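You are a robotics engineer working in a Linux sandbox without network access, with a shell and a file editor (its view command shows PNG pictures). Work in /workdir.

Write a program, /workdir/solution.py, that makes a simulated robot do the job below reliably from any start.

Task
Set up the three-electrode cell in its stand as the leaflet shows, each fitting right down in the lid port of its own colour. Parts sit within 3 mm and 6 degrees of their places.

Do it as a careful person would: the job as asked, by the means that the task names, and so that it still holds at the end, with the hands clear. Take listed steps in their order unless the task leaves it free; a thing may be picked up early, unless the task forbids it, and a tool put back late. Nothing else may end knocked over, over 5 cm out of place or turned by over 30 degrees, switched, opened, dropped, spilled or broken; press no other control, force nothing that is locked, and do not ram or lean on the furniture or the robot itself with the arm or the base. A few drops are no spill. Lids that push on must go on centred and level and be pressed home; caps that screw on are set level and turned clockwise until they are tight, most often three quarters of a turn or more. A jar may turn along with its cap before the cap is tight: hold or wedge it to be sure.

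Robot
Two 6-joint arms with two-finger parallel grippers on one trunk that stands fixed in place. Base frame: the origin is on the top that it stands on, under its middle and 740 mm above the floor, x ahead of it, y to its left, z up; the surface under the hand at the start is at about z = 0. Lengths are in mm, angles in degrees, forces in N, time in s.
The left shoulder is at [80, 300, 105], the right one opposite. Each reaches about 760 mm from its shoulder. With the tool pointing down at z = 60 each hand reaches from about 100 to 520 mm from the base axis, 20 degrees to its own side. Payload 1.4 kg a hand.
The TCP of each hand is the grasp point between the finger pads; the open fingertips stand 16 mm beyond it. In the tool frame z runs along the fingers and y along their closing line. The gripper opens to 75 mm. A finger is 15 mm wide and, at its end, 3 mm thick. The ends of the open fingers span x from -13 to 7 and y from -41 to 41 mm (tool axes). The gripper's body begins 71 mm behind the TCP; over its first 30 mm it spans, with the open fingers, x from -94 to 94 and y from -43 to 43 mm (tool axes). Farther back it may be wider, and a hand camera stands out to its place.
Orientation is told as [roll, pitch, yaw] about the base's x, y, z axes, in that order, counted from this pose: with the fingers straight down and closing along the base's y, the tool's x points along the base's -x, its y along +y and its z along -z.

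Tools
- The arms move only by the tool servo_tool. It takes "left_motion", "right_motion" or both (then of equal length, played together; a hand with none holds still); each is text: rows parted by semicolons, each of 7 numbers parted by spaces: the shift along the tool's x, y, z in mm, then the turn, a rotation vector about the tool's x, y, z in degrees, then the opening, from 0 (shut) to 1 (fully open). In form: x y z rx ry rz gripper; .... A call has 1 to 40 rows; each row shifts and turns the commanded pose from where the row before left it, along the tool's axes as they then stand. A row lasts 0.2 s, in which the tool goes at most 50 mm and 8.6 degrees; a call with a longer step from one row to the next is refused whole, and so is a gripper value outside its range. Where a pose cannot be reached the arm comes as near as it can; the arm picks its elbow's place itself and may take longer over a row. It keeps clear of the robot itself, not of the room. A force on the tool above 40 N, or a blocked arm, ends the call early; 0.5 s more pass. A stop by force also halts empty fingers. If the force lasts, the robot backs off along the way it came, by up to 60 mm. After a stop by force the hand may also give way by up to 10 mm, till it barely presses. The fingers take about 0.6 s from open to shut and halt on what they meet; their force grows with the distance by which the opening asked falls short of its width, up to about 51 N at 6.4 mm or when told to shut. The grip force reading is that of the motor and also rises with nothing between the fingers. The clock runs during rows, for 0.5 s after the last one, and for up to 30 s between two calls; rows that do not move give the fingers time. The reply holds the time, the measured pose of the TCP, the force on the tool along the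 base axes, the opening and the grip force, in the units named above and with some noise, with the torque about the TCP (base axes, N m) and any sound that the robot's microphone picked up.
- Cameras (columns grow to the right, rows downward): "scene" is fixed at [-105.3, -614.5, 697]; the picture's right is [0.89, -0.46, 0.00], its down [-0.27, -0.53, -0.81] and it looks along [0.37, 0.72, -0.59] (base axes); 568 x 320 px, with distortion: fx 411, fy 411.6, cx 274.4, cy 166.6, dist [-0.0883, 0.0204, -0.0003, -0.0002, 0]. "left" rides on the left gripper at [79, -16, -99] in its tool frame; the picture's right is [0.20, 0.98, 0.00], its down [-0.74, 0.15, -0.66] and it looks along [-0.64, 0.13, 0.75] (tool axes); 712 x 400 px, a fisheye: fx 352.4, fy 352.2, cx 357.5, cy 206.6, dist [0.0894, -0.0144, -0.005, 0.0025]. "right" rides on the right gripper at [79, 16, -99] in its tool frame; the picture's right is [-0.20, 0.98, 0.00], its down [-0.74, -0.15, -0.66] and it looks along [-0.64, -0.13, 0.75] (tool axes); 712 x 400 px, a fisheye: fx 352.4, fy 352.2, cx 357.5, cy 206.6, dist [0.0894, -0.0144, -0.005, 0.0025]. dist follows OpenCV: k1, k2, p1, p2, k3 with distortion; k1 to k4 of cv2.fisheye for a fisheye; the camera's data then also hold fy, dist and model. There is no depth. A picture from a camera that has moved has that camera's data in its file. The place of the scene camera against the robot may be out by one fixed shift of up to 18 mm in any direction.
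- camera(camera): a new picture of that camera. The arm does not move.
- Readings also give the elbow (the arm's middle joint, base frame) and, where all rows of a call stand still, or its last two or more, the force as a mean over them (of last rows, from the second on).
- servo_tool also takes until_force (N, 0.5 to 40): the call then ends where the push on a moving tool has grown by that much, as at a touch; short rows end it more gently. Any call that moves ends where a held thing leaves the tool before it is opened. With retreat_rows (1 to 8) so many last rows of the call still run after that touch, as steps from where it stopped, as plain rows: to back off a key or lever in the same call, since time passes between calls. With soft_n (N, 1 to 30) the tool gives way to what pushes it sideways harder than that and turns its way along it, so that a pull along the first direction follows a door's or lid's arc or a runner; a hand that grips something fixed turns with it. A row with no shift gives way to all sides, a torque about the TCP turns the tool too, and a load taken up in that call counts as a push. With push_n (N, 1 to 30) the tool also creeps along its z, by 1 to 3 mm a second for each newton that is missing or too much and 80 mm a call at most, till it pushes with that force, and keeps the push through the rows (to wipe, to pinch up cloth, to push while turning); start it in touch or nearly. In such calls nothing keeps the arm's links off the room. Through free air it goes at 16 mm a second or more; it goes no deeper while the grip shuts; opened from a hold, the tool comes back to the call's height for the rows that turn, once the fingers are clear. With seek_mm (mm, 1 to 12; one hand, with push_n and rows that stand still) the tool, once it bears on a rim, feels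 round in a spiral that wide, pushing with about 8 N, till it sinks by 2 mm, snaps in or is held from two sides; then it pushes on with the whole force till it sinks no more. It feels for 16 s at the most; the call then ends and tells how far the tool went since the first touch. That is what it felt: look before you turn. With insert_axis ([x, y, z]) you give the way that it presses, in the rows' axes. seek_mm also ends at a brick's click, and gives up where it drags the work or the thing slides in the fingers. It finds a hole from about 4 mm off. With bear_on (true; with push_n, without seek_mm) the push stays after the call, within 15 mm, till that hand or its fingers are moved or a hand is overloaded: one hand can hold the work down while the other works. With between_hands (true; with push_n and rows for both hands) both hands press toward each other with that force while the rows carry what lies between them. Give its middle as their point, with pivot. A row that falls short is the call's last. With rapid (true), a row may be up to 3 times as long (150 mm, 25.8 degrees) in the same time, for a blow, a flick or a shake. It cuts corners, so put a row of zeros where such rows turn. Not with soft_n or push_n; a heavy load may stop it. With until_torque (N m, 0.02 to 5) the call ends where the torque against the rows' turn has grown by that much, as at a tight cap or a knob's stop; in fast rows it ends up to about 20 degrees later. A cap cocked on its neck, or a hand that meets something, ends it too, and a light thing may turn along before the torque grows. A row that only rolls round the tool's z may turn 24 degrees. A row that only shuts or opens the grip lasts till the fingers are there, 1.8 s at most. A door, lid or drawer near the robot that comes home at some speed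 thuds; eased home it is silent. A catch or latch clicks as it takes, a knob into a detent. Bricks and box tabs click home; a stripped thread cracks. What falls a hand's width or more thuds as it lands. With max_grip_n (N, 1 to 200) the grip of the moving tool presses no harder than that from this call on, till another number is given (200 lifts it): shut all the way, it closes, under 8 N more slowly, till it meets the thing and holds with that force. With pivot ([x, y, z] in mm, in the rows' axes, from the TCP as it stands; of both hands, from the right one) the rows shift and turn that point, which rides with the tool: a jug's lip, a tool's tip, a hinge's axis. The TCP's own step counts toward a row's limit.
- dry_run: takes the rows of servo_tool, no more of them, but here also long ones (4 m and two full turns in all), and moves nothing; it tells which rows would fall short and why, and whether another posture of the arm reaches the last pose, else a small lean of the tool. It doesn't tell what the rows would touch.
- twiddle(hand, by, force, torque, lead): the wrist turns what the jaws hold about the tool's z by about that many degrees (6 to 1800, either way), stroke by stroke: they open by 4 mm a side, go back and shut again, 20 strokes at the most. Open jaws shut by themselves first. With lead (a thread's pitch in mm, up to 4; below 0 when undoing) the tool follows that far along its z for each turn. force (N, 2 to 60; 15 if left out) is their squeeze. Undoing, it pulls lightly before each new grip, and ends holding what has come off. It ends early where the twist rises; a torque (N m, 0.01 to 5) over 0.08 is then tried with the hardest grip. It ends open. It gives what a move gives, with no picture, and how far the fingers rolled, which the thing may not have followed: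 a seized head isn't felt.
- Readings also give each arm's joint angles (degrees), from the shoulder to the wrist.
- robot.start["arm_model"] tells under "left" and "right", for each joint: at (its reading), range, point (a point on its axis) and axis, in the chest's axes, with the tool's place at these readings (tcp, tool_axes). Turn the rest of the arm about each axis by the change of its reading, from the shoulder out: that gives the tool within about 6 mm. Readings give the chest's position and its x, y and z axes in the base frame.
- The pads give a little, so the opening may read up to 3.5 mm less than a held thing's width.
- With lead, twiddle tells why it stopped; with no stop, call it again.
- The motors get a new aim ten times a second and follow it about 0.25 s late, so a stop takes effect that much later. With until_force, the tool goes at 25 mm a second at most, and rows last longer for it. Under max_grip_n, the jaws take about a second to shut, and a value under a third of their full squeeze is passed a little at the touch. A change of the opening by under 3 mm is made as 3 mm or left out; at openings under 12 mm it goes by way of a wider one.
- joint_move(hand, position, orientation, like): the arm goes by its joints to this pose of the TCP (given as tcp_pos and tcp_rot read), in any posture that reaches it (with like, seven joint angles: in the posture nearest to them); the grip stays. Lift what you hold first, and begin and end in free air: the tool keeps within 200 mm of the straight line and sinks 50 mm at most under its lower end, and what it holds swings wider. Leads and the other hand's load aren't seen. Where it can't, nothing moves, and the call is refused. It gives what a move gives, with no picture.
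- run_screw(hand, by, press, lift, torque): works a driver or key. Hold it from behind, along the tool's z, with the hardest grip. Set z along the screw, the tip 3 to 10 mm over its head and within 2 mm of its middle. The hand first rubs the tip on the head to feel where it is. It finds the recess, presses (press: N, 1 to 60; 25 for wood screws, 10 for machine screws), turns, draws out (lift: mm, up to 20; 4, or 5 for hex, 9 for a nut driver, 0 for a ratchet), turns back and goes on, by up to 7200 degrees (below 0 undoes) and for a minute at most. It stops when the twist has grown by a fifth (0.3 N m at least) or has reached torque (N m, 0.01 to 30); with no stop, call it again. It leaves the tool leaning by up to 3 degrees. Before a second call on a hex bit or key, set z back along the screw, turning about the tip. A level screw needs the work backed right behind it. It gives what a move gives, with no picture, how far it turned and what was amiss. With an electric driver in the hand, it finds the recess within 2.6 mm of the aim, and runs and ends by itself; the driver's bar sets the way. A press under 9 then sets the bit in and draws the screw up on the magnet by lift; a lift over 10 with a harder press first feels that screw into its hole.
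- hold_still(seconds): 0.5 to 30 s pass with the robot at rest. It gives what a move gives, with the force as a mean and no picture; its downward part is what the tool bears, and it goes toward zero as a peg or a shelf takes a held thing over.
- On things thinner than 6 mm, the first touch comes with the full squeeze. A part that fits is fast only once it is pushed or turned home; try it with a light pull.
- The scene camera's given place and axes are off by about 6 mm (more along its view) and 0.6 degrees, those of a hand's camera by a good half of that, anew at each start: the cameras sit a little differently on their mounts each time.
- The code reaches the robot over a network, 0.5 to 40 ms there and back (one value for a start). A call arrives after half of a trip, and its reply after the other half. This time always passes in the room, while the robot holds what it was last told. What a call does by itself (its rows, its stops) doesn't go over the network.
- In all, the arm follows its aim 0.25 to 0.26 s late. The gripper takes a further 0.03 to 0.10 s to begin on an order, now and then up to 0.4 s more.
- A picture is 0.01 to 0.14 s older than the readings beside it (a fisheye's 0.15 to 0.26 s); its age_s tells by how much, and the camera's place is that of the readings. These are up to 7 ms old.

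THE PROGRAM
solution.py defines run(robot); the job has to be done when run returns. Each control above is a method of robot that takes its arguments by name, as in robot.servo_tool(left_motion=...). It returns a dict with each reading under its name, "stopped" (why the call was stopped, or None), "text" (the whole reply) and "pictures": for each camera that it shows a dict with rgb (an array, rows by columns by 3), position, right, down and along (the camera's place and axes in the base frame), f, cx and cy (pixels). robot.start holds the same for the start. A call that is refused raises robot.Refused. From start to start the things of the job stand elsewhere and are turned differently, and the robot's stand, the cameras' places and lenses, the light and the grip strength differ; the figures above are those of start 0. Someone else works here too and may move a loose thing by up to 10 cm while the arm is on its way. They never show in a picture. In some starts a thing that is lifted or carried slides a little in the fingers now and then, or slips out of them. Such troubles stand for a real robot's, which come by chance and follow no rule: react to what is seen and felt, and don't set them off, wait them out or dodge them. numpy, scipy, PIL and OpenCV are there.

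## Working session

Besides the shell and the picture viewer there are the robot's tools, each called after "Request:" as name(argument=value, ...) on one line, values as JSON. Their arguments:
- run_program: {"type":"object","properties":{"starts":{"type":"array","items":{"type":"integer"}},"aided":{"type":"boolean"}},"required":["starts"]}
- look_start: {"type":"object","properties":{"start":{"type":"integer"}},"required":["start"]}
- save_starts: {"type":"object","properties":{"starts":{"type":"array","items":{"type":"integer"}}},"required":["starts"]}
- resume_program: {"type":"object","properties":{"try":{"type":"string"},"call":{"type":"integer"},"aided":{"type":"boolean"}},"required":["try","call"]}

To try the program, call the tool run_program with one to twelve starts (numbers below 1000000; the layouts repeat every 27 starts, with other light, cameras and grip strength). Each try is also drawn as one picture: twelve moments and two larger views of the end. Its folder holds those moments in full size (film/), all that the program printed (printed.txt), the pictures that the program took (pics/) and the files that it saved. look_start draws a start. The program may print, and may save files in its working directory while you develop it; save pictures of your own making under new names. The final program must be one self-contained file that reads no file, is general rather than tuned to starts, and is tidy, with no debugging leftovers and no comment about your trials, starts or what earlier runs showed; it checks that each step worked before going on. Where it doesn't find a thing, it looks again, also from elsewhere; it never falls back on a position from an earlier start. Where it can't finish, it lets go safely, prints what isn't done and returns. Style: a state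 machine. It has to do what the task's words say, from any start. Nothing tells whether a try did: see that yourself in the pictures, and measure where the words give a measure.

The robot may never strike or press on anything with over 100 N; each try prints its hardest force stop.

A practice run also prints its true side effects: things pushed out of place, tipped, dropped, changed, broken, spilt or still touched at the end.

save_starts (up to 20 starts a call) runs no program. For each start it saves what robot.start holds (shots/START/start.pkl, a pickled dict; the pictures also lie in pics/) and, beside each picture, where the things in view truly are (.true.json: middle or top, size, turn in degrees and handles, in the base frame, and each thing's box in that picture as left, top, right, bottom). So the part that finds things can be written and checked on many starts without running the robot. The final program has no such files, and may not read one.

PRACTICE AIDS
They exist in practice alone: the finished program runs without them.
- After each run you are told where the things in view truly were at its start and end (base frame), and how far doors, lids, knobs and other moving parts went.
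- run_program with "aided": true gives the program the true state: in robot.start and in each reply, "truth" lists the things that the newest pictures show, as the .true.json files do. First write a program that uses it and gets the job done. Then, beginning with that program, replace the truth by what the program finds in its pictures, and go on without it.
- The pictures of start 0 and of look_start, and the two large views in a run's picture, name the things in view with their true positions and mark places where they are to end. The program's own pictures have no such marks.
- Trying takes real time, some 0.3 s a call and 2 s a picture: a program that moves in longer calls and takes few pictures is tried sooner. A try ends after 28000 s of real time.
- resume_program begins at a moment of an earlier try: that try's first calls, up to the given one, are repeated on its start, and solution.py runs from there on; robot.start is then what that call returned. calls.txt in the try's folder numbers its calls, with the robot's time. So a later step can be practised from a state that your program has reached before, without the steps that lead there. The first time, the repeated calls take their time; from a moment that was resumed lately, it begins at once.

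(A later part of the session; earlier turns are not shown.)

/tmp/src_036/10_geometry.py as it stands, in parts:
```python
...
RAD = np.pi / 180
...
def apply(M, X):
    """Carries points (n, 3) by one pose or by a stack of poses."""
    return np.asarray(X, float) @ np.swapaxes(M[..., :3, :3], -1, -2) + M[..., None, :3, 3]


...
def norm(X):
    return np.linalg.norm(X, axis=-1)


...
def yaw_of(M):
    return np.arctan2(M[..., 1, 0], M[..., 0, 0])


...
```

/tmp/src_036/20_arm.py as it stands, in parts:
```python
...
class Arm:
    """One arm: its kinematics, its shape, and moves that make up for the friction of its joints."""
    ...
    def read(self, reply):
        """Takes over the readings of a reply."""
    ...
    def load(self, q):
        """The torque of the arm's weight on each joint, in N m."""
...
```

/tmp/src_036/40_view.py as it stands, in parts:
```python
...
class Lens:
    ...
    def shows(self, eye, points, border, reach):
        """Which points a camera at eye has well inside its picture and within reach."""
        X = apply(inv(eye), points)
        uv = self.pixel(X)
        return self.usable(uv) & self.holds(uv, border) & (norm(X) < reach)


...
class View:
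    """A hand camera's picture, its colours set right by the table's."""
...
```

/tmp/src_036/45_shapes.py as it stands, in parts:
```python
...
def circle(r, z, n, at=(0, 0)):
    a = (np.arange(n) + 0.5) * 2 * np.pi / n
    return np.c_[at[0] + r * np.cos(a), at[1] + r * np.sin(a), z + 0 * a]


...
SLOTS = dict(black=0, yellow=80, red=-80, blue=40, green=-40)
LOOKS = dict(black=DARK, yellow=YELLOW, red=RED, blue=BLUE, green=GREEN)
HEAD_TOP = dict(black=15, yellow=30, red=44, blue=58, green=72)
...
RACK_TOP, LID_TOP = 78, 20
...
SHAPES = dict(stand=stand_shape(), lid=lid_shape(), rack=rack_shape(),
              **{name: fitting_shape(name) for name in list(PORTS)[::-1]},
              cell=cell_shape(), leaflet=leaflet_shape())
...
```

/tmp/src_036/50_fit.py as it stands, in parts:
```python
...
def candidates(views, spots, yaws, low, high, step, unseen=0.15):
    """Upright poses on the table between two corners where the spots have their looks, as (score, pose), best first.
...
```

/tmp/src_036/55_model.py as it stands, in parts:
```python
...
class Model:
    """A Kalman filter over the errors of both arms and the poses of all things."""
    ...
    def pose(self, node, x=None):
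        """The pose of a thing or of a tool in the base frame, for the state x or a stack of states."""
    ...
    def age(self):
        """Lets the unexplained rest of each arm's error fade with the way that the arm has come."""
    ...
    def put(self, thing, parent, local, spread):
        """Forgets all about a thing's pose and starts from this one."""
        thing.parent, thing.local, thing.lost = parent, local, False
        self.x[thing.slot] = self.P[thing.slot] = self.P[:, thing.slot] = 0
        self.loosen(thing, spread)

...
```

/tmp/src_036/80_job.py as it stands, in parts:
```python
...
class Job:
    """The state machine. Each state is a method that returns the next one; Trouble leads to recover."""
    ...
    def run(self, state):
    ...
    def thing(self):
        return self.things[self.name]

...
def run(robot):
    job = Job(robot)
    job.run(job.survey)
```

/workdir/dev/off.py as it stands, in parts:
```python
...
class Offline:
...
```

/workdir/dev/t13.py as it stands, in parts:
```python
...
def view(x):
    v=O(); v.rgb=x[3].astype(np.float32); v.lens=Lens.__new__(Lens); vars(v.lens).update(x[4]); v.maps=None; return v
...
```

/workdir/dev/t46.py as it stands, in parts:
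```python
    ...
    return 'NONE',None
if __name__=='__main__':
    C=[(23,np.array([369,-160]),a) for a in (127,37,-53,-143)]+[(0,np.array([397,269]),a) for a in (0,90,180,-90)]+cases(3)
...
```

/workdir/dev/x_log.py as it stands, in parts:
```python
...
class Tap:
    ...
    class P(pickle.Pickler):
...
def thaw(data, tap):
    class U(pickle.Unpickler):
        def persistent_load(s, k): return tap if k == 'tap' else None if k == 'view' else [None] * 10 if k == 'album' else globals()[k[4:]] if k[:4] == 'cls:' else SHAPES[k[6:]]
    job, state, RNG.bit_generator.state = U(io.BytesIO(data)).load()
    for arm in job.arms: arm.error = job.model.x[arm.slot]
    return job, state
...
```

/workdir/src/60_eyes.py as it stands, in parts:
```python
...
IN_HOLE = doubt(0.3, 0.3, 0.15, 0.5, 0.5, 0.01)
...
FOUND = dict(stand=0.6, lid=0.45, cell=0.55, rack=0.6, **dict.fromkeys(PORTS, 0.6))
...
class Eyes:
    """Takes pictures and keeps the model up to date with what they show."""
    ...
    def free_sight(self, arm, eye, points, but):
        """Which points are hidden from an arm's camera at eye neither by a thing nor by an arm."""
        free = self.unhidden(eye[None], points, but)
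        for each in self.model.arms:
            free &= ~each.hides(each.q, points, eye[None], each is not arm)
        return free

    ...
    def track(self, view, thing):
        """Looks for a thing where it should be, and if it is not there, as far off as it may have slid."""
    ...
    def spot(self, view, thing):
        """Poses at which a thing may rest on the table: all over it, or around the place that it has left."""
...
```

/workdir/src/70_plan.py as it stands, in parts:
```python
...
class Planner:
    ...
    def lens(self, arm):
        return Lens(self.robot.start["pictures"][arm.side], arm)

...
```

View /tmp/m.png

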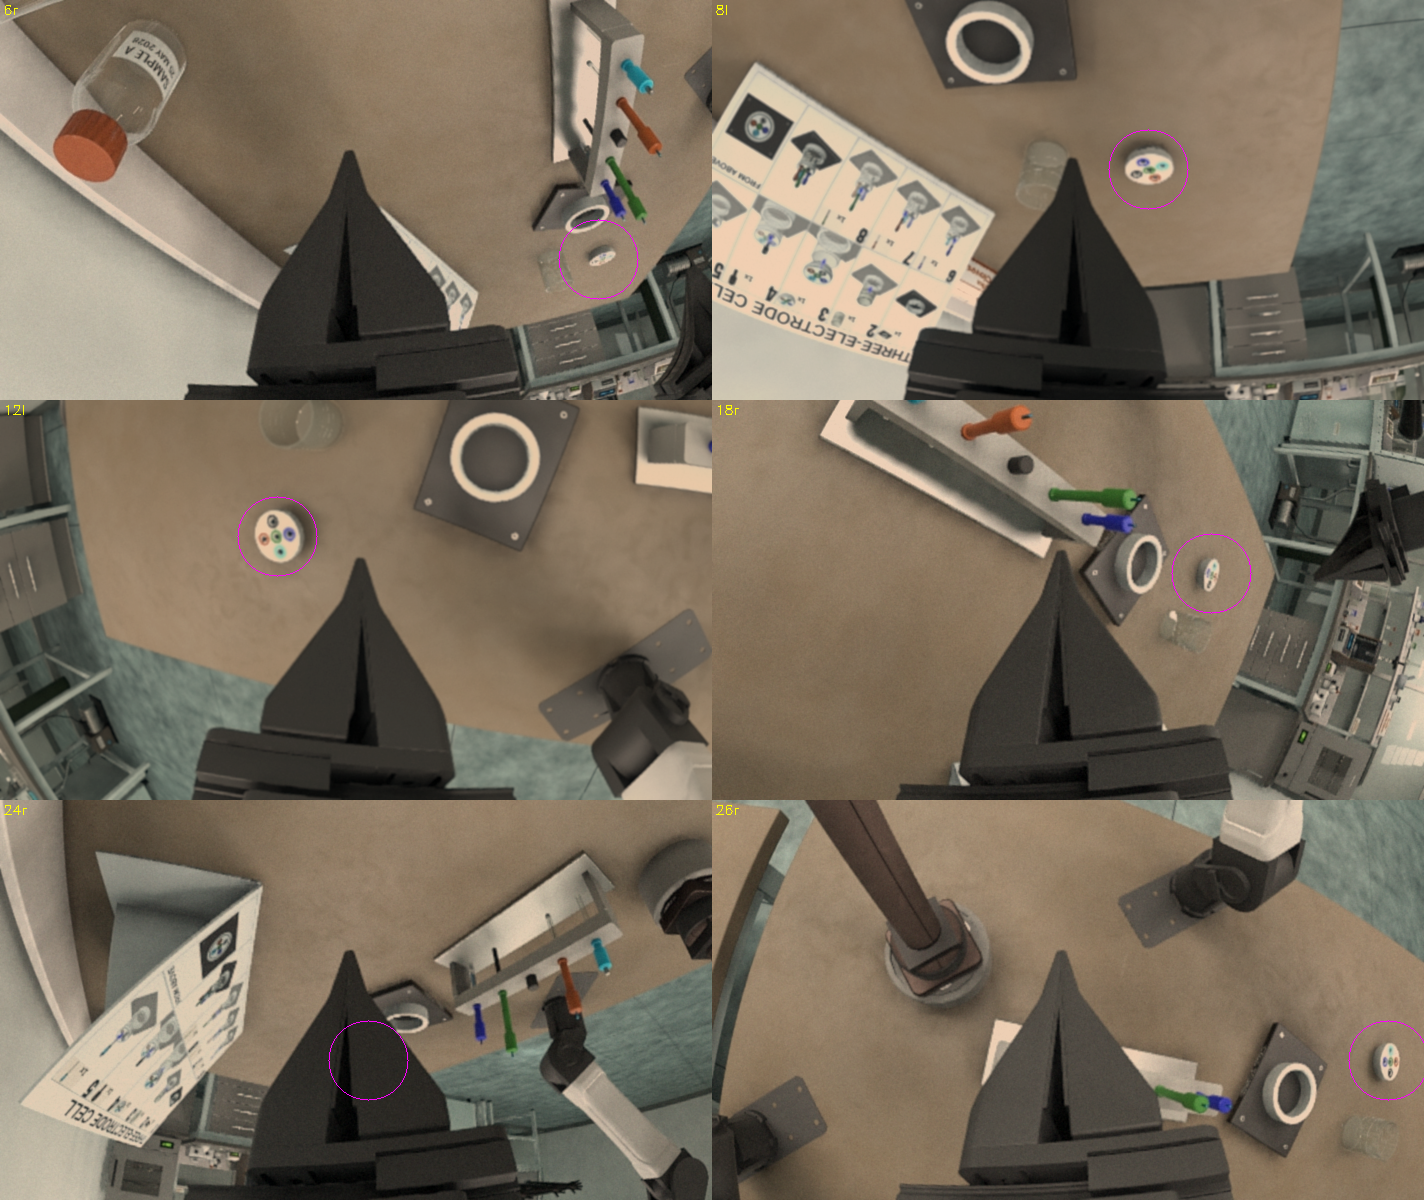

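```bash
cd /workdir; cat src/40_view.py | sed -n 1,114p; grep -n -A24 "^def lid_shape" src/45_shapes.py
```

```text
# ---------------------------------------------------------------- pictures

class Lens:
    """The fisheye of a hand camera, and the part of its picture that the own gripper hides."""

    def __init__(self, picture, arm):
        self.f = np.array([picture["f"], picture.get("fy", picture["f"])])
        self.c = np.array([picture["cx"], picture["cy"]])
        self.k = np.array(picture["dist"])
        self.size = np.array(picture["rgb"].shape[1::-1])
        self.hidden = self.gripper_mask(arm.lens_seat(), arm.width)

    def pixel(self, X):
        r = np.hypot(X[..., 0], X[..., 1]) + 1e-9
        t = np.minimum(np.arctan2(r, X[..., 2]), 1.5)
        t2, k = t * t, self.k
        bent = t * (1 + t2 * (k[0] + t2 * (k[1] + t2 * (k[2] + t2 * k[3]))))
        return X[..., :2] * (bent / r)[..., None] * self.f + self.c

    def ray(self, uv):
        m = (np.asarray(uv, float) - self.c) / self.f
        d = t = norm(m)[..., None] + 1e-12
        for _ in range(12):
            t2, k = t * t, self.k
            t = d / (1 + t2 * (k[0] + t2 * (k[1] + t2 * (k[2] + t2 * k[3]))))
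        return np.concatenate([m / d * np.sin(t), np.cos(t)], -1)

    def holds(self, uv, border=3):
        return ((uv > border) & (uv < self.size - 1 - border)).all(-1)

    def gripper_mask(self, mount, width):
        mask = np.zeros(self.size[::-1], np.uint8)
        parts = [[(x, side * (width / 2 + y), z)
                  for z, near, far, thick in FINGER[k:k + 2] for x in (near, far) for y in (0, thick)]
                 for side in (-1, 1) for k in range(len(FINGER) - 1)]
        parts += [[(x, y, z) for x, z in ((-80, -58), (12, -58), (12, -90)) for y in (y0, y0 + 20)]
                  for y0 in range(-70, 70, 20)]
        for part in parts:
            cv2.fillConvexPoly(mask, cv2.convexHull(self.pixel(apply(inv(mount), part)).astype(np.int32)), 1)
        return cv2.dilate(mask, np.ones((7, 7), np.uint8)) > 0

    def usable(self, uv):
        """Which pixels are in the picture and not hidden by the gripper."""
        ok = self.holds(uv)
        k = np.clip(np.rint(uv).astype(int), 0, self.size - 1)
        return ok & ~self.hidden[k[..., 1], k[..., 0]]

    def shows(self, eye, points, border, reach):
        """Which points a camera at eye has well inside its picture and within reach."""
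        X = apply(inv(eye), points)
        uv = self.pixel(X)
        return self.usable(uv) & self.holds(uv, border) & (norm(X) < reach)


TABLE = np.array([95, 118, 138], np.float32)  # The colour that the table is given in every picture.


class View:
    """A hand camera's picture, its colours set right by the table's."""

    def __init__(self, picture, arm, fingers=False):
        self.lens, self.arm = Lens(picture, arm), arm
        rgb = np.asarray(picture["rgb"], np.float32)
        self.rgb = rgb * TABLE / self.table_colour(rgb, arm.hand() @ arm.lens_seat())
        self.lens.hidden &= not fingers
        self.image = cv2.GaussianBlur(138 * (self.rgb / 138) ** 1.5, (0, 0), 0.6)
        self.slopes = {}

    def table_colour(self, rgb, eye):
        """The commonest bluish colour among the pixels that look onto the table."""
        uv = np.mgrid[4:self.lens.size[0]:8, 4:self.lens.size[1]:8].reshape(2, -1).T
        rays = self.lens.ray(uv) @ eye[:3, :3].T
        foot = eye[:3, 3] - rays * (eye[2, 3] / np.minimum(rays[:, 2:], -1e-3))
        on = (foot[:, 0] > 0) & (foot[:, 0] < 650) & (np.abs(foot[:, 1]) < 700) & ~self.lens.hidden[uv[:, 1], uv[:, 0]]
        colours = rgb[uv[on, 1], uv[on, 0]] + 1
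        blue = np.log(colours[:, 2] / colours[:, 0])
        colours = colours[(colours[:, 1] > 35) & (blue < 0.8)]
        if len(colours) < 100:
            return TABLE
        blue = np.log(colours[:, 2] / colours[:, 0])
        return np.median(colours[blue > np.percentile(blue, 85) - 0.1], 0)

    def slope(self, blur):
        """The colour gradients, along columns and rows, of the picture blurred by so many pixels."""
        if blur not in self.slopes:
            soft = cv2.GaussianBlur(self.rgb, (0, 0), blur)
            slopes = np.stack([cv2.Sobel(soft, cv2.CV_32F, 1 - k, k, scale=blur * 2.5 / 8) for k in (0, 1)], 2)
            slopes[self.lens.hidden] = 0
            slopes[[0, -1]] = slopes[:, [0, -1]] = 0
            self.slopes[blur] = slopes
        return self.slopes[blur]

    @cached_property
    def likeness(self):
        """For each look, how much each pixel has of it, from 0 to 255."""
        def ramp(v, none, full):
            return np.clip((v - none) / (full - none), 0, 1)

        r, g, b = np.log((cv2.GaussianBlur(self.rgb, (0, 0), 0.7) + 4) / (TABLE + 4)).transpose(2, 0, 1)
        bright = (r + g + b) / 3
        maps = {RED: ramp(r - g, 0.4, 0.75), GREEN: ramp(np.minimum(g - b, g - r + 0.15), 0.16, 0.32),
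                BLUE: ramp(np.minimum(b - g, b - r - 0.05), 0.06, 0.22),
                YELLOW: ramp(np.minimum(g - b, r - b - 0.2), 0.25, 0.5),
                DARK: ramp(bright, 0.05, -0.25) * ramp(b - r, 0, -0.1),
                BARE: (ramp(g - b, 0.06, 0.025) * ramp(b - r, -0.2, -0.1) * ramp(b - g, 0.16, 0.08)
                       * ramp(bright, -0.9, -0.6))}
        plain = 1 - np.max([maps[look] for look in (RED, GREEN, BLUE, YELLOW)], 0)
        maps[LIGHT] = plain * ramp(bright, 0.1, 0.35) * ramp(b - r, -0.03, -0.13)
        maps[METAL] = plain * ramp(b - r, -0.08, -0.18) * ramp(bright, -0.5, -0.2)
        maps[GLASS] = (plain * ramp(g - b, 0.015, 0.06) * ramp(bright, -0.3, -0.1) * ramp(bright, 0.5, 0.3)
                       * ramp(b - r, -0.32, -0.22))
        return {look: np.uint8(255 * share) for look, share in maps.items()}
140:def lid_shape():
141-    s = Shape()
142-    s.cylinder(29.5, 9.4, LID_TOP, LIGHT, 3)
143-    s.tubes.append((25.5, 0, 0, 9.4, LIGHT))
144-    for name, at in PORTS.items():
145-        s.ring([*at, LID_TOP], 7.93, LOOKS[name], 20)
146-        s.ring([*at, LID_TOP], 4.46, LOOKS[name], 12, inward=True)
147-    s.stands([(LOOKS[name], circle(6, LID_TOP, 5, at)) for name, at in PORTS.items()]
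148-             + [(LIGHT, circle(22, LID_TOP, 4)), (BARE, circle(42, 10, 8))])
149-    s.blocks = [(0, 0, 0, 29.5, LID_TOP)]
150-    return s
151-
152-
153-def cell_shape(standing=True):
154-    """When it lies on its side, only its outline and its graduation show well."""
155-    s = Shape()
156-    s.cylinder(28.5, 0, 70, GLASS, 3, (-1,) if standing else (-1, 1), False)
157-    s.tubes.append((27.5, 26, 1, 68, GLASS))
158-    if standing:
159-        s.ring([0, 0, 69.3], 28.3, GLASS, 56)
160-        s.ring([0, 0, 69.3], 25.9, GLASS, 56, inward=True)
161-        s.ring([0, 0, 3.7], 25.25, GLASS, 48)
162-    for z in (29.2, 39.2, 49.2):
163-        s.ring([0, 0, z], 28.6, LINE, 56, 1)
164-    s.stands([(GLASS, circle(20, 4, 10)), (GLASS, circle(22, 40, 8)), (GLASS, circle(26, 69, 10)),
```

```bash
cd /workdir; cat src/50_fit.py; sed -n 1,102p src/45_shapes.py
```

```text
# ---------------------------------------------------------------- fitting a shape to a picture

def trace(view, M, E):
    """Edge samples in the picture: pixels, outward normals, and how the pixels move with a small pose after M."""
    X = apply(M, E[:, :3])
    uv = view.lens.pixel(X)
    J = np.stack([(view.lens.pixel(X + 0.01 * axis) - uv) / 0.01 for axis in M[:3, :3].T], -1)
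    along, out = (np.einsum("nij,nj->ni", J, E[:, k:k + 3]) for k in (3, 6))
    normal = unit(along[:, ::-1] * [1, -1])
    normal *= np.where((normal * out).sum(1) < 0, -1, 1)[:, None]
    return uv, normal, np.concatenate([J, np.cross(E[:, None, :3], J)], -1)


def find_edges(view, uv, normal, looks, reach, gauge):
    """Along each normal, the offset and strength of the likeliest edge within reach pixels; rods are gauge wide."""
    def section(middle):
        at = middle[:, None, None] + s[:, None, None] * normal[:, None, None]
        at = at + np.linspace(-1, 1, 5)[:, None] * along[:, None, None]
        at = at.reshape(len(uv), -1, 2).astype(np.float32)
        colours = cv2.remap(view.image, at, None, cv2.INTER_CUBIC, borderMode=cv2.BORDER_REPLICATE)
        return colours.reshape(len(uv), -1, 5, 3).mean(2)

    s = np.arange(-np.ceil(reach.max()) - 2, np.ceil(reach.max()) + 2.1, 0.5)
    along = normal[:, ::-1] * [1, -1] * np.where(looks == ROD, 4, 1.2)[:, None]
    cut = section(uv)
    level = np.einsum("nsc,nc->ns", cut, MIX[looks])
    ridge, step = level[:, 3:-3] - (level[:, :-6] + level[:, 6:]) / 2, level[:, 2:-4] - level[:, 4:-2]
    strength = np.where((looks == LINE)[:, None], ridge, step)
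    if ROD in looks:
        other = section(uv - gauge[:, None] * normal)
        one, two = cut[:, 2:-4] - cut[:, 4:-2], other[:, 4:-2] - other[:, 2:-4]
        alike = (one * two).sum(-1) / (np.maximum(norm(one), norm(two)) + 1e-6)
        strength = np.where((looks == ROD)[:, None], np.sqrt(np.maximum(alike, 0) * (norm(one) + norm(two))), strength)
    before, here, after = strength[:, :-2], strength[:, 1:-1], strength[:, 2:]
    s = s[4:-4] / reach[:, None]
    merit = np.where((here >= before) & (here > after) & (np.abs(s) <= 1), np.minimum(here, 25) * np.exp(-s * s), 0)
    at = np.arange(len(uv)), merit.argmax(1)
    a, b, c = before[at], here[at], after[at]
    return s[at] * reach + 0.25 * (a - c) / np.minimum(a - 2 * b + c, -1e-6), np.where(merit[at] > 0, b, 0)


def root(S):
    """A square root of a covariance."""
    values, vectors = np.linalg.eigh((S + S.T) / 2)
    return vectors * np.sqrt(np.maximum(values, 1e-14))


def rough_fit(view, M, E, spread):
    """The small pose after M, within the covariance spread, that best lays the samples on edges of their look."""
    E = E[E[:, 9] < LINE]
    E = E[::len(E) // 120 + 1]
    uv, normal, J = trace(view, M, E)
    L, looks = root(spread), E[:, 9].astype(int)
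    moves = (J @ L).reshape(-1, 6) / np.sqrt(len(E))
    _, sizes, ways = np.linalg.svd(moves, full_matrices=False)
    weight = (normal[:, :, None] * -MIX[looks][:, None]).reshape(-1, 6).astype(np.float32)
    typical = np.where(looks == GLASS, 8, 25)
    best, width = np.zeros((1, 6)), np.full(6, 1.3)
    for blur in (6, 3, 3, 1.5, 1.5, 1):
        if blur > 1.5 and sizes[0] * width[0] < blur:
            continue
        n = 2500 if len(best) == 1 and sizes[0] > 4 else 700
        z = np.vstack([best, best[RNG.integers(0, len(best), n)] + RNG.normal(0, 1, (n, 6)) * width @ ways])
        at = np.clip(np.rint(uv + np.einsum("nij,kj->kni", J @ L, z)).astype(int), 0, view.lens.size - 1)
        slopes = view.slope(blur).reshape(-1, 6)[at[..., 1] * view.lens.size[0] + at[..., 0]]
        slope = np.einsum("kni,ni->kn", slopes, weight)
        score = np.tanh(slope / typical).mean(1) - 0.004 * (z * z).sum(1)
        best = z[np.argsort(-score)[:12]]
        width = np.minimum(0.6, 0.45 * blur / (sizes + 1e-9))
    return L @ best[0]


class Fit:
    """A shape's pose in the camera's frame, fitted to the edges from a guess with the covariance spread.

    good tells which of the samples in sight lie on an edge, and support is their share. information and pull give the
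    cost of a further small pose d as d.information.d / 2 - pull.d, from the edges alone.
    """

    def __init__(self, view, shape, guess, spread, in_sight=None):
        self.view, self.shape, self.in_sight = view, shape, in_sight
        self.M, self.support, self.surprise = guess, 0.0, np.inf
        self.looks = self.good = np.zeros(0, bool)
        E = self.samples()
        self.count = (E[:, 9] < LINE).sum()
        if self.count < 12:
            return
        d = rough_fit(view, guess, E, spread)
        prior = np.eye(6 + len(MIX)) / 0.25 ** 2
        prior[:6, :6] = np.linalg.inv(spread + np.diag([1e-4] * 3 + [1e-9] * 3))
        for reach in (4, 3, 2.5, 2, 1.5):
            self.M = guess @ small(d)
            if reach in (4, 2.5):
                E = self.samples()
            if (E[:, 9] < LINE).sum() < 8:
                return
            uv, normal, J = trace(view, self.M, E)
            looks = E[:, 9].astype(int)
            J = np.einsum("ni,nij->nj", normal, J)
            gauge = 2 * ROD_RADIUS * (J[:, :3] * E[:, 6:9]).sum(1)
            offset, strength = find_edges(view, uv, normal, looks, np.where(looks == ROD, 1.5, 1) * reach, gauge)
            # Blur makes all edges of one look seem a little swollen or shrunk; that is fitted along with the pose.
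            J = np.c_[J, np.eye(len(MIX))[looks]]
            step, far = np.zeros(len(prior)), np.r_[d, np.zeros(len(MIX))]
            variance = 0.25 ** 2 + (2.0 / (strength + 1e-3)) ** 2
            for _ in range(3):
                miss = offset - J @ step
                weight = (strength > 2) / variance / (1 + miss ** 2 / (variance + (0.25 * reach) ** 2)) ** 2
                weight *= min(1, 50 / len(E))
                A = J.T @ (J * weight[:, None])
                step += np.linalg.solve(A + prior, J.T @ (weight * miss) - prior @ (far + step))
            d = unsmall(small(d) @ small(step[:6]))
        self.M, miss = guess @ small(d), offset - J @ step
        self.information = A[:6, :6] - A[:6, 6:] @ np.linalg.solve(A[6:, 6:] + prior[6:, 6:], A[6:, :6])
        self.pull = J[:, :6].T @ (weight * miss)
        self.looks, self.good = looks, (np.abs(miss) < 0.9) & (strength > np.where(looks < GLASS, 6, 3))
        self.support = self.good[looks != ROD].mean()
        self.surprise = d @ prior[:6, :6] @ d
        self.E, self.found, self.normal, self.weight, self.miss, self.strength = E, uv + offset[:, None] * normal, normal, weight, miss, strength #DEV

    def backing(self, *looks, otherwise=0):
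        """The support among the samples of some looks; if they are few, the missing ones count as otherwise."""
        good = self.good[np.isin(self.looks, looks)]
        return np.r_[good, np.full(max(20 - len(good), 0), otherwise)].mean()

    def samples(self):
        """The shape's edge samples that are in sight."""
        E, shows = self.shape.edges(inv(self.M)[:3, 3])
        X = apply(self.M, E[:, :3])
        facing = shows.sum()
        shows &= self.view.lens.usable(self.view.lens.pixel(X))
        if self.in_sight:
            shows[shows] = self.in_sight(X[shows])
        self.share = shows.sum() / max(facing, 1)
        self.index = np.flatnonzero(shows) #DEV
        return E[shows]


def candidates(views, spots, yaws, low, high, step, unseen=0.15):
    """Upright poses on the table between two corners where the spots have their looks, as (score, pose), best first.
    Each view is a lens, its pose, its likenesses and its hidden pixels; a spot that none shows scores as unseen."""
    rim = int(max(norm(np.array(points)[:, :2]).max() for _, points in spots) / step) + 2
    size = ((np.array(high) - low) / step).astype(int) + 1
    grid = low + step * np.mgrid[-rim:size[0] + rim, -rim:size[1] + rim].transpose(1, 2, 0)
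    planes = {}
    for look, z in {(look, p[2]) for look, points in spots for p in points}:
        total, weights = 1e-3 * unseen, 1e-3
        for lens, eye, maps, hidden in views:
            X = apply(inv(eye), np.dstack([grid, np.full(grid.shape[:2], z)]))
            uv = lens.pixel(X).astype(np.float32)
            weight = cv2.remap(np.float32(~hidden), uv, None, cv2.INTER_NEAREST) * np.float32(400 / norm(X)) ** 2
            total, weights = total + weight / 255 * cv2.remap(maps[look], uv, None, cv2.INTER_LINEAR), weights + weight
        planes[look, z] = total / weights
    best, best_yaw = np.zeros(size, np.float32), np.zeros(size)
    for yaw in yaws:
        score = 1
        for look, points in spots:
            cells = np.rint(apply(turn(2, yaw * RAD), points)[:, :2] / step).astype(int) + rim
            hits = sum(planes[look, p[2]][i:i + size[0], j:j + size[1]] for p, (i, j) in zip(points, cells))
            score = score * (hits / len(points) + 0.03)
        best_yaw[score > best] = yaw * RAD
        best = np.maximum(best, score)
    peaks = np.argwhere((best == cv2.dilate(best, np.ones((11, 11)))) & (best > 0.25 ** len(spots)))
    peaks = sorted(map(tuple, peaks), key=lambda k: -best[k])[:5]
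    return [(best[k] ** (1 / len(spots)), upright(*(low + step * np.array(k)), 0, best_yaw[k])) for k in peaks]


# ---------------------------------------------------------------- what the things look like

# How an edge shows: the mix of red, green and blue that is greater on its inner side. LINE is a thin light line, and
# ROD a shaft of any colour that has like edges on both sides. BARE and METAL are looks of areas only.
LIGHT, DARK, RED, GREEN, BLUE, YELLOW, GLASS, LINE, ROD, BARE, METAL = range(11)
MIX = np.array([[0.33, 0.4, 0.27], [-0.33, -0.4, -0.27], [0.6, -0.5, -0.3], [-0.6, 0.7, -0.5], [-0.7, -0.2, 0.6],
                [0.45, 0.3, -0.75], [0.9, 0.9, -0.8], [0.6, 0.8, 0.5], [0, 0, 0]], np.float32)
ROD_RADIUS, BEVEL = 2.95, 0.2


class Shape:
    """A thing as edge samples to fit, solids that hide them, stances to find it in, and blocks (middle along y,
    half length, half width, rounding, top) to keep clear of."""

    def __init__(self):
        self.samples, self.sides, self.tubes, self.boxes, self.stances, self.blocks = [], [], [], [], [], []

    def stands(self, spots, yaws=range(0, 360, 8), poses=(np.eye(4),)):
        """A way to rest on the table: groups of spots of one look, to be tried at the yaws, and the poses that the
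        thing may have among them."""
        self.stances.append((spots, yaws, poses))

    def lies(self, look, length, r, lean, ways=2):
        """Lying on its side, in one of so many ways round; so much of its length has the look."""
        along = np.linspace(-0.4, 0.4, 5) * length
        spots = [(look, [(x, y, r) for x in along for y in (-0.4 * r, 0.4 * r)]),
                 (BARE, [(x, y, r) for x in along for y in (-1.4 * r - 5, 1.4 * r + 5)])]
        poses = upright(0, 0, r, np.arange(ways) * 2 * np.pi / ways) @ turn(1, lean * RAD) @ shift([0, 0, -length / 2])
        self.stands(spots, range(0, 180, 8), poses)

    def add(self, points, along, out, faces, look, outline):
        """An outline shows where just one of its two faces does, any other edge where both do."""
        n = len(points)
        self.samples.append(np.hstack([np.broadcast_to(v, (n, 3)) for v in (points, along, out, *faces)]
                                      + [np.tile([look, outline], (n, 1))]))

    def ring(self, centre, r, look, n, wall=0, cap=1, outline=False, inward=False):
        """A level circle between a cap that faces up or down and a wall that faces out, in or (0) is not there."""
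        a = (np.arange(n) + 0.3) * 2 * np.pi / n
        out = np.c_[np.cos(a), np.sin(a), 0 * a]
        side = wall * out if wall else cap * UP
        self.add(centre + r * out, np.cross(UP, out), side + cap * UP if outline else -out if inward else out,
                 (side, side if look == LINE else cap * UP), look, outline)

    def cylinder(self, r, low, high, look, step, rims=(-1, 1), solid=True):
        n = int(np.clip(2 * np.pi * r / step, 10, 72))
        for cap in rims:
            self.ring([0, 0, high - BEVEL if cap > 0 else low + BEVEL], r - BEVEL, look, n, 1, cap, True)
        self.sides += [(r, z, look) for z in np.linspace(low + 1.5, high - 1.5, int((high - low) / step + 0.01))]
        if solid:
            self.tubes.append((r, 0, low, high, look))

    def box(self, low, high, look, step):
        low, high = np.array(low, float), np.array(high, float)
        self.boxes.append((low, high))
        for i in range(3):
            e, f, g = np.roll(np.eye(3), -i, 0)
            t = np.linspace(low[i] + 3, high[i] - 3, int((high[i] - low[i]) / step + 0.01))
            for a, b in ((-1, -1), (-1, 1), (1, -1), (1, 1)):
                at = (low + high) / 2 * (1 - e) + (high - low) / 2 * (a * f + b * g)
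                if i < 2:
                    self.add(at + t[:, None] * e, e, a * f + b * g, (a * f, b * g), look, True)

    def edges(self, eye):
        """All samples as (point, tangent, outward, look), and which of them show from eye."""
        E = np.vstack(self.samples)
        sight = unit(eye - E[:, :3])
        one, two = (E[:, 9:12] * sight).sum(1), (E[:, 12:15] * sight).sum(1)
        outline = (one * two < 0) & (np.minimum(abs(one), abs(two)) > 0.03)
        shows = np.where(E[:, 16] > 0, outline, (one > 0.1) & (two > 0.1))
        E = E[:, np.r_[:9, 15]]
        if self.sides:
            r, z, look = np.array(self.sides * 2).T
            grazing = np.arccos(np.minimum(r / (norm(eye[:2]) + 1e-6), 1))
            a = np.arctan2(eye[1], eye[0]) + np.repeat([1, -1], len(self.sides)) * grazing
            out = np.c_[np.cos(a), np.sin(a), 0 * a]
            E = np.vstack([E, np.c_[r[:, None] * out + z[:, None] * UP, 0 * out + UP, out, look]])
            shows = np.r_[shows, norm(eye[:2]) > r + 2]
        shows &= ~self.hides(E[:, :3], eye, -0.6, range(GLASS))
        coloured = (E[:, 9] >= RED) & (E[:, 9] <= YELLOW)
        shows &= ~(coloured & self.hides(E[:, :3], E[:, :3] + 30 * unit(E[:, :3] - eye), -0.6, range(RED, GLASS)))
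        return E, shows

    def hides(self, points, eye, grow, looks=range(BARE)):
        """Which points lie behind the solids of these looks, grown by so many mm, when seen from eye."""
        d = eye - points + 1e-9
        hidden = np.zeros(len(points), bool)
        for r, bore, low, high, look in self.tubes:
            if look in looks:
                t = np.sort([(low - grow - points[:, 2]) / d[:, 2], (high + grow - points[:, 2]) / d[:, 2]], 0)
                t0, t1 = np.maximum(t[0], 0), np.minimum(t[1], 1)
                nearest = np.clip(-(points[:, :2] * d[:, :2]).sum(1) / (d[:, :2] ** 2).sum(1), t0, t1)
                off = [norm(points[:, :2] + k[:, None] * d[:, :2]) for k in (nearest, t0, t1)]
                hidden |= (t1 > t0) & (off[0] < r + grow) & (np.maximum(off[1], off[2]) > bore - grow * (bore > 0))
        for low, high in self.boxes if LIGHT in looks else []:
            t = np.sort([(low - grow - points) / d, (high + grow - points) / d], 0)
            hidden |= np.minimum(t[1].min(1), 1) > np.maximum(t[0].max(1), 0)
        return hidden
```

```bash
cd /workdir/dev; cat > t66.py <<'E'
from off import *
import sys
name,what,stop=sys.argv[1],sys.argv[2],int(sys.argv[3])
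cand=candidates; ff=Eyes.fit_afresh; spot=Eyes.spot; ims=[]
def spy_spot(self,view,thing):
    def c(*a,**k):
        r=cand(*a,**k)
        if thing.name==what: print(self.robot.robot.k,view.arm.side[0],'cands',[(round(float(s),2),*W[:2,3].round().tolist(),round(yaw_of(W)/RAD)) for s,W in r[:3]])
        return r
    globals()['candidates']=c; out=list(spot(self,view,thing)); globals()['candidates']=cand
    if thing.name==what and self.robot.robot.k in map(int,sys.argv[4:]): pickle.dump((view.rgb,view.likeness),open('/tmp/v%d.pkl'%self.robot.robot.k,'wb'))
    return out
def spy_fit(self,view,thing,W):
    f=ff(self,view,thing,W)
    if thing.name==what: print('     fit s%.2f n%d sh%.2f su%.0f'%(f.support,f.count,f.share,f.surprise),f.holds)
    return f
Eyes.spot=spy_spot; Eyes.fit_afresh=spy_fit
r=Offline(name,0,stop); tap=Tap(r); j=Job(tap); tap.job=j; globals()['note']=lambda *w:None
try: j.run(j.survey)
except Done: pass
E
python3 t66.py 037_start26 lid 50 8 12 28 50
```

```text
-- survey None
Setback: the lid is not to be found.
-- recover None
-- survey None
     fit s0.92 n212 sh0.94 su0 True
-- choose None
left tilt 20 rise 62
-- approach cell
```

```bash
cd /workdir/dev; sed -i "s/globals()\['candidates'\]/spot.__globals__['candidates']/g" t66.py; python3 t66.py 037_start26 lid 50 8 12 28 50
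```

```text
-- survey None
4 l cands [(0.25, 462.0, 40.0, 176)]
6 r cands [(0.27, 597.0, 214.0, -120), (0.26, 93.0, 4.0, 120), (0.26, 114.0, -23.0, 128)]
8 l cands []
10 r cands [(0.26, 84.0, -635.0, 96), (0.26, 54.0, -575.0, 96), (0.26, 405.0, -401.0, 104)]
12 l cands []
14 r cands [(0.3, 360.0, -422.0, 160), (0.26, 207.0, -527.0, 152)]
16 r cands [(0.25, 222.0, -551.0, -72)]
18 r cands [(0.29, 105.0, 13.0, 80), (0.26, 252.0, 226.0, 112)]
20 r cands []
22 l cands []
24 r cands [(0.27, 333.0, 325.0, -56)]
26 r cands [(0.28, 342.0, 325.0, -104), (0.26, 312.0, 262.0, -120)]
28 l cands [(0.25, 87.0, 307.0, 120)]
30 r cands []
32 r cands [(0.26, 27.0, -35.0, 40), (0.25, 57.0, -32.0, -40)]
34 l cands [(0.32, 435.0, 493.0, 56), (0.28, 327.0, 328.0, 80), (0.28, 321.0, 226.0, 80)]
36 r cands [(0.26, 393.0, -515.0, -64), (0.25, 207.0, -632.0, 176)]
38 l cands [(0.28, 243.0, 154.0, -152), (0.27, 201.0, 91.0, 88)]
Setback: the lid is not to be found.
-- recover None
-- survey None
42 l cands [(0.27, 420.0, 472.0, 24), (0.25, 576.0, 34.0, -176)]
44 r cands [(0.27, 558.0, 133.0, -120), (0.27, 63.0, 223.0, 48), (0.26, 543.0, 109.0, -120)]
46 l cands [(0.26, 435.0, 490.0, 64)]
48 r cands [(0.26, 84.0, -626.0, 104), (0.26, 63.0, -581.0, 96)]
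50 l cands [(0.48, 435.0, 493.0, 56), (0.28, 399.0, 487.0, -168)]
     fit s0.92 n212 sh0.94 su0 True
-- choose None
left tilt 20 rise 62
-- approach cell
```

```bash
cd /workdir/dev; cat > t67.py <<'E'
import pickle,cv2,numpy as np
rows=[]
for k,(u,v) in ((8,(436,169)),(12,(278,137)),(28,(296,100)),(50,(405,183))):
    rgb,L=pickle.load(open('/tmp/v%d.pkl'%k,'rb')); sl=np.s_[v-40:v+40,u-40:u+40]
    t=[np.uint8(np.clip(rgb[sl],0,255))[...,::-1]]+[cv2.cvtColor(L[i][sl],cv2.COLOR_GRAY2BGR) for i in (0,1,2,3,4,5,9)]
    rows.append(np.hstack([cv2.copyMakeBorder(cv2.resize(x,None,fx=2.5,fy=2.5,interpolation=cv2.INTER_NEAREST),1,1,1,1,0,value=(0,0,255)) for x in t]))
cv2.imwrite('/tmp/m.png',np.vstack(rows))
E
python3 t67.py
```

```text
(no output)
```

View /tmp/m.png

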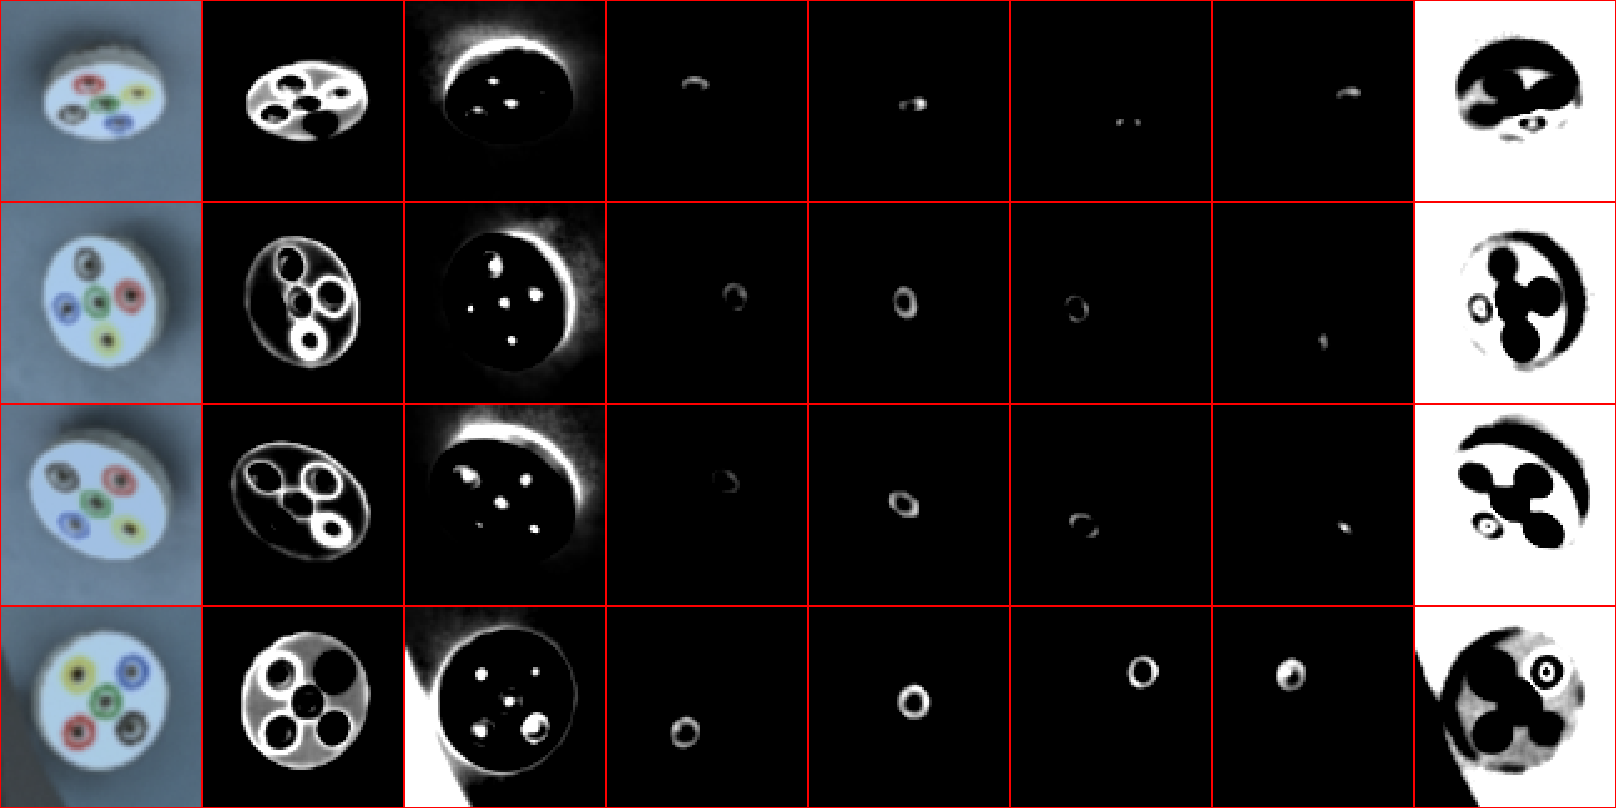

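```bash
cd /workdir/dev; df -h /tmp /workdir | cat; free -g | head -2; ls ../runs/*/log.pkl | wc -l; sed -n 112,139p ../src/45_shapes.py; sed -n 164,180p ../src/45_shapes.py; sed -n 194,230p ../src/45_shapes.py
```

```text
Filesystem      Size  Used Avail Use% Mounted on
/dev/vda        252G   23G   59G  28% /
/dev/vda        252G   23G   59G  28% /
               total        used        free      shared  buff/cache   available
Mem:               3           0           3           0           0           3
142

# The fittings in the leaflet's order: their ports on the lid, their slots along the rack, their looks, and their
# lengths above and below the collar.
PORTS = dict(black=(0, -17.5), yellow=(0, 17.5), red=(-17.5, 0), blue=(17.5, 0), green=(0, 0))
SLOTS = dict(black=0, yellow=80, red=-80, blue=40, green=-40)
LOOKS = dict(black=DARK, yellow=YELLOW, red=RED, blue=BLUE, green=GREEN)
HEAD_TOP = dict(black=15, yellow=30, red=44, blue=58, green=72)
SHAFT = dict(black=17, yellow=62, red=62, blue=62, green=62)
RACK_TOP, LID_TOP = 78, 20


def stand_shape():
    s = Shape()
    s.ring([0, 0, 35], 36.83, LIGHT, 64, 1, 1, True)
    s.ring([0, 0, 33.4], 29, LIGHT, 64, -1, 1, True)
    s.ring([0, 0, 15.5], 36.83, LIGHT, 64, 1)
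    s.ring([0, 0, 15.5], 29, LIGHT, 64, -1, inward=True)
    for screw in mirrored([(58, 43, 15.75)]):
        s.ring(screw, 2.86, LIGHT, 8)
    s.box([-69.8, -54.8, 4.05], [69.8, 54.8, 14.33], DARK, 6)
    s.tubes += [(36.83, 29, 15.5, 33.4, LIGHT), (36.83, 30.6, 15.5, 35, LIGHT)]
    s.stands([(LIGHT, circle(33, 35, 14)), (DARK, mirrored([(64, 49, 15), (64, 20, 15), (45, 49, 15), (20, 50, 15)])),
              (BARE, mirrored([(80, 45, 5), (80, 15, 5), (60, 65, 5), (25, 65, 5)]))],
             poses=turn(2, np.arange(0, 180, 36) * RAD))
    s.blocks = [(0, 70, 55, 0, 16), (0, 0, 0, 37, 35)]
    return s


    s.stands([(GLASS, circle(20, 4, 10)), (GLASS, circle(22, 40, 8)), (GLASS, circle(26, 69, 10)),
              (BARE, circle(35, 0, 16))], [0])
    s.lies(GLASS, 70, 28.5, 90, 12)
    s.blocks = [(0, 0, 0, 28.5, 70)]
    return s


def rack_shape():
    s = Shape()
    s.boxes = np.array([[(-115, -35, 0), (115, 35, 8)], [(-105, -15, 62), (105, 15, RACK_TOP)],
                        [(-105, -15, 0), (-95, 15, 62)], [(95, -15, 0), (105, 15, 62)]], float)
    s.stands([(METAL, mirrored([(98, 8, RACK_TOP), (60, 8, RACK_TOP), (20, 8, RACK_TOP)])),
              (BARE, mirrored([(100, 50, 0), (40, 50, 0), (128, 20, 0)]))], range(0, 360, 3))
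    s.blocks = [(0, 115, 35, 0, 8), (0, 105, 15, 0, RACK_TOP)]
    return s


def fitting_shape(name):
    """Its origin is under its collar, where it rests on the rack or the lid."""
    s, top, look = Shape(), HEAD_TOP[name], LOOKS[name]
    s.lies(look, top, 6, 88.5)
    if name == "black":
        s.cylinder(6, 0, top, DARK, 1.5)
        s.cylinder(3, -SHAFT[name], 0, DARK, 1.5, (-1,))
        s.stands([(DARK, [(0, 0, z) for z in (8, 20, 25, 30)]), (BARE, circle(15, 25, 8))],
                 [0], [shift(SHAFT[name] * UP)])
        s.blocks = [(0, 0, 0, 6, top)]
        return s
    s.cylinder(5.2, 0, 3.5, look, 1.5, (-1,))
    s.cylinder(4, 3.5, top - 20, look, 2, ())
    s.cylinder(6, top - 20, top, look, 1.5)
    if name == "green":
        s.cylinder(ROD_RADIUS, -SHAFT[name], 0, DARK, 2, (-1,))
    else:
        s.cylinder(ROD_RADIUS, (16 if name == "red" else 2) - SHAFT[name], -2, ROD, 3, (), False)
    s.blocks = [(0, 0, 0, 6, top), (0, 0, 0, 2, top + 8)]
    return s


def fingers_shape(width):
    s = Shape()
    for side in (-1, 1):
        corners = np.array([[-28.5, 0, -14], [-5.5, 0, 16], [6.7, 0, 16], [6.7, 2.8, 16], [7.6, 4.95, 0]])
        corners = (corners + [0, width / 2, 0]) * [1, side, 1]
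        outward = [0, -side, 0], [0, -side, 0], [1, 0, 1], [0, side, 0]
        for a, b, n, out in zip(corners, corners[1:], (14, 6, 2, 10), outward):
            s.add(np.linspace(a, b, n + 2)[1:-1], unit(b - a), out, ([1, 0, -1],) * 2, DARK, False)
    return s


SHAPES = dict(stand=stand_shape(), lid=lid_shape(), rack=rack_shape(),
              **{name: fitting_shape(name) for name in list(PORTS)[::-1]},
              cell=cell_shape(), leaflet=leaflet_shape())
LYING_SHAPES = {**SHAPES, "cell": cell_shape(standing=False)}
```

```bash
cd /workdir/dev; cat > mkset.py <<'E'
from off import *
import sys
os.makedirs('/tmp/set',exist_ok=True)
seen=set(); runs=[]
for p in sorted(glob.glob('/workdir/runs/*/log.pkl'))[::-1]:
    name=p.split('/')[-2]; n=name.split('start')[1].split('_')[0]
    if int(name[:3])>=12 and n not in seen: runs.append((name,n))
for name,n in runs[int(sys.argv[1])::2]:
    if int(n)%2 is None or glob.glob('/tmp/set/*_start%s.pkl'%n): continue
    try:
        r=Offline(name,0)
        if r.base: continue
        sn=[s for s in r.snaps if s[1]=='choose'][:1]
        if not sn: continue
        j,_=thaw(sn[0][2],Tap(r)); last={}; out=[]
        poses={k:j.model.pose(t) for k,t in j.things.items() if t.local is not None}
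        for k,(fn,kw,rep) in enumerate(r.log[:sn[0][0]]):
            if fn!='camera': last=rep; continue
            out.append((k+1,kw['camera'],{a:b for a,b in last.items() if a not in('pictures','truth','text')},rep['pictures'][kw['camera']]))
        start={a:b for a,b in r.start.items() if a!='truth'}
        pickle.dump((start,j.model.x.copy(),j.model.P.copy(),poses,out),open('/tmp/set/%s.pkl'%name,'wb'))
    except Exception as e: print(name,type(e).__name__,str(e)[:60])
E
for i in 0 1; do OMP_NUM_THREADS=1 timeout 560 python3 mkset.py $i > /tmp/mk_$i.txt 2>&1 & done; wait; cat /tmp/mk_?.txt | cut -d' ' -f2- | sort | uniq -c; ls /tmp/set | wc -l; ls /tmp/set | sed 's/.*start//; s/.pkl//' | sort -n | tr '\n' ' '
```

```text
67
0 1 2 3 4 5 6 7 8 9 10 11 12 13 15 16 17 18 20 21 22 23 24 25 26 28 30 103 105 108 112 117 125 1001 1006 1010 1012 1019 1023 2000 2001 2002 2003 2004 2005 2006 2007 2008 2009 2010 2011 2013 2014 2015 2016 2017 2018 2019 2020 2021 2022 2023 2024 2026 2039 3026 4073 
```

```bash
cd /workdir/dev; cat > surv.py <<'E'
from off import *
import sys
class R0:
    Refused=Exception
    def __init__(s,start): s.start=start
def pictures(files=None):
    for f in files or sorted(glob.glob('/tmp/set/*.pkl'),key=lambda f:int(f.split('start')[1][:-4])):
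        start,x,P,poses,pics=pickle.load(open(f,'rb')); r=R0(start); arms=Arm(r,'left'),Arm(r,'right'); arms[0].other,arms[1].other=arms[::-1]
        m=Model(arms)
        if len(m.x)!=len(x): continue
        m.x[:]=x; m.P[:]=P; e=Eyes.__new__(Eyes); e.robot,e.model,e.things=r,m,m.things; e.label=0
        for k,W in poses.items(): m.put(m.things[k],None,W,IN_HOLE)
        for c,side,rep,pic in pics:
            for a in arms: a.read(rep)
            arm=arms[side=='right']; m.age(); v=View(pic,arm); v.raw=pic['rgb']
            for k in('stand','lid'): 
                if e.track(v,m.things[k]).get(k): break
            yield f.split('/')[-1][:-4],c,e,v,poses
def visible(e,v,name,W,r,z,reach=540):
    eye=e.model.eye(v.arm); pts=apply(W,circle(r,z,8))
    return v.lens.shows(eye,pts,8,reach).all() and e.free_sight(v.arm,eye[:3,3],pts,e.things[name]).all()
def score(e,v,W,spots,yaws,R=25):
    c=candidates([(v.lens,e.model.eye(v.arm),v.likeness,v.lens.hidden)],spots,yaws,W[:2,3]-R,W[:2,3]+R,3)
    return c[0] if c else (0.2,None)
if __name__=='__main__':
    S={}
    for name,c,e,v,poses in pictures():
        for k,r,z in (('stand',60,15),('lid',30,20),('cell',28,40),('rack',0,0)):
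            W=poses.get(k)
            if W is None: continue
            spots,yaws,_=SHAPES[k].stances[0]
            if k=='rack':
                eye=e.model.eye(v.arm); pts=apply(W,[(x,0,95) for x in(-80,-40,0,40,80)])
                if not v.lens.shows(eye,pts,8,540).all(): continue
                spots=spots+[(LOOKS[n], [(SLOTS[n], 0, RACK_TOP + q * HEAD_TOP[n]) for q in (0.3, 0.6, 0.85)]) for n in SLOTS]
            elif not visible(e,v,k,W,r,z): continue
            S.setdefault(k,[]).append((round(float(score(e,v,W,spots,yaws,40)[0]),2),name[4:].replace('start',''),c,int(norm(W[:3,3]-e.model.eye(v.arm)[:3,3]))))
    for k,L in S.items():
        s=np.array([l[0] for l in L]); print(k,len(s),'thr',FOUND[k],'missed',(s<FOUND[k]).sum(),np.percentile(s,[5,10,25,50,75]).round(2)); print('   ',sorted(L)[:22])
E
OMP_NUM_THREADS=2 timeout 570 python3 surv.py
```

```text
stand 39 thr 0.6 missed 0 [0.85 0.86 0.9  0.94 0.98]
    [(0.84, '2008', 16, 474), (0.85, '15', 6, 490), (0.85, '26', 42, 366), (0.85, '3', 34, 487), (0.86, '3', 24, 493), (0.87, '1001', 6, 487), (0.88, '2000', 6, 492), (0.88, '2013', 6, 499), (0.89, '2024', 4, 361), (0.89, '2026', 16, 403), (0.9, '26', 4, 367), (0.91, '13', 6, 451), (0.92, '1', 20, 380), (0.92, '28', 16, 405), (0.92, '3026', 6, 495), (0.93, '1012', 6, 453), (0.93, '2011', 6, 457), (0.94, '1', 16, 400), (0.94, '11', 6, 391), (0.94, '2009', 6, 389), (0.95, '1010', 6, 381), (0.95, '108', 4, 346)]
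lid 105 thr 0.45 missed 28 [0.34 0.38 0.44 0.56 0.66]
    [(0.2, '26', 8, 454), (0.2, '26', 12, 420), (0.2, '26', 28, 387), (0.29, '2016', 4, 462), (0.29, '26', 46, 453), (0.34, '125', 4, 468), (0.34, '21', 4, 437), (0.36, '1', 4, 517), (0.36, '1', 12, 489), (0.36, '26', 34, 417), (0.38, '1006', 22, 474), (0.38, '28', 12, 491), (0.39, '28', 4, 522), (0.4, '2026', 12, 492), (0.4, '22', 4, 496), (0.41, '103', 4, 485), (0.41, '103', 8, 449), (0.41, '2026', 4, 523), (0.41, '5', 4, 424), (0.42, '18', 4, 460), (0.42, '2018', 12, 436), (0.42, '3', 42, 496)]
cell 113 thr 0.55 missed 2 [0.78 0.81 0.87 0.91 0.93]
    [(0.46, '2013', 8, 361), (0.49, '2013', 4, 378), (0.68, '7', 22, 415), (0.74, '20', 12, 333), (0.74, '5', 10, 395), (0.77, '2017', 28, 310), (0.79, '2005', 24, 457), (0.79, '2021', 10, 393), (0.8, '1006', 18, 462), (0.8, '18', 10, 368), (0.81, '2018', 12, 385), (0.81, '3', 24, 490), (0.81, '4073', 4, 515), (0.82, '2016', 10, 375), (0.84, '12', 6, 339), (0.84, '2011', 4, 317), (0.84, '2021', 4, 522), (0.85, '2019', 4, 514), (0.85, '23', 4, 517), (0.85, '3', 34, 465), (0.85, '8', 6, 415), (0.86, '0', 4, 404)]
rack 87 thr 0.6 missed 3 [0.71 0.85 0.89 0.94 0.96]
    [(0.47, '22', 6, 473), (0.51, '103', 6, 482), (0.55, '2020', 6, 474), (0.66, '2039', 10, 374), (0.69, '2008', 10, 373), (0.76, '2013', 4, 451), (0.78, '10', 10, 370), (0.8, '15', 4, 452), (0.85, '2013', 6, 322), (0.85, '2024', 4, 330), (0.85, '26', 4, 334), (0.85, '26', 42, 333), (0.86, '2000', 4, 422), (0.87, '7', 20, 327), (0.88, '1001', 4, 423), (0.88, '117', 4, 391), (0.89, '1012', 6, 343), (0.89, '112', 10, 338), (0.89, '2017', 12, 361), (0.89, '2023', 10, 350), (0.89, '2024', 6, 424), (0.89, '3026', 4, 424)]
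```

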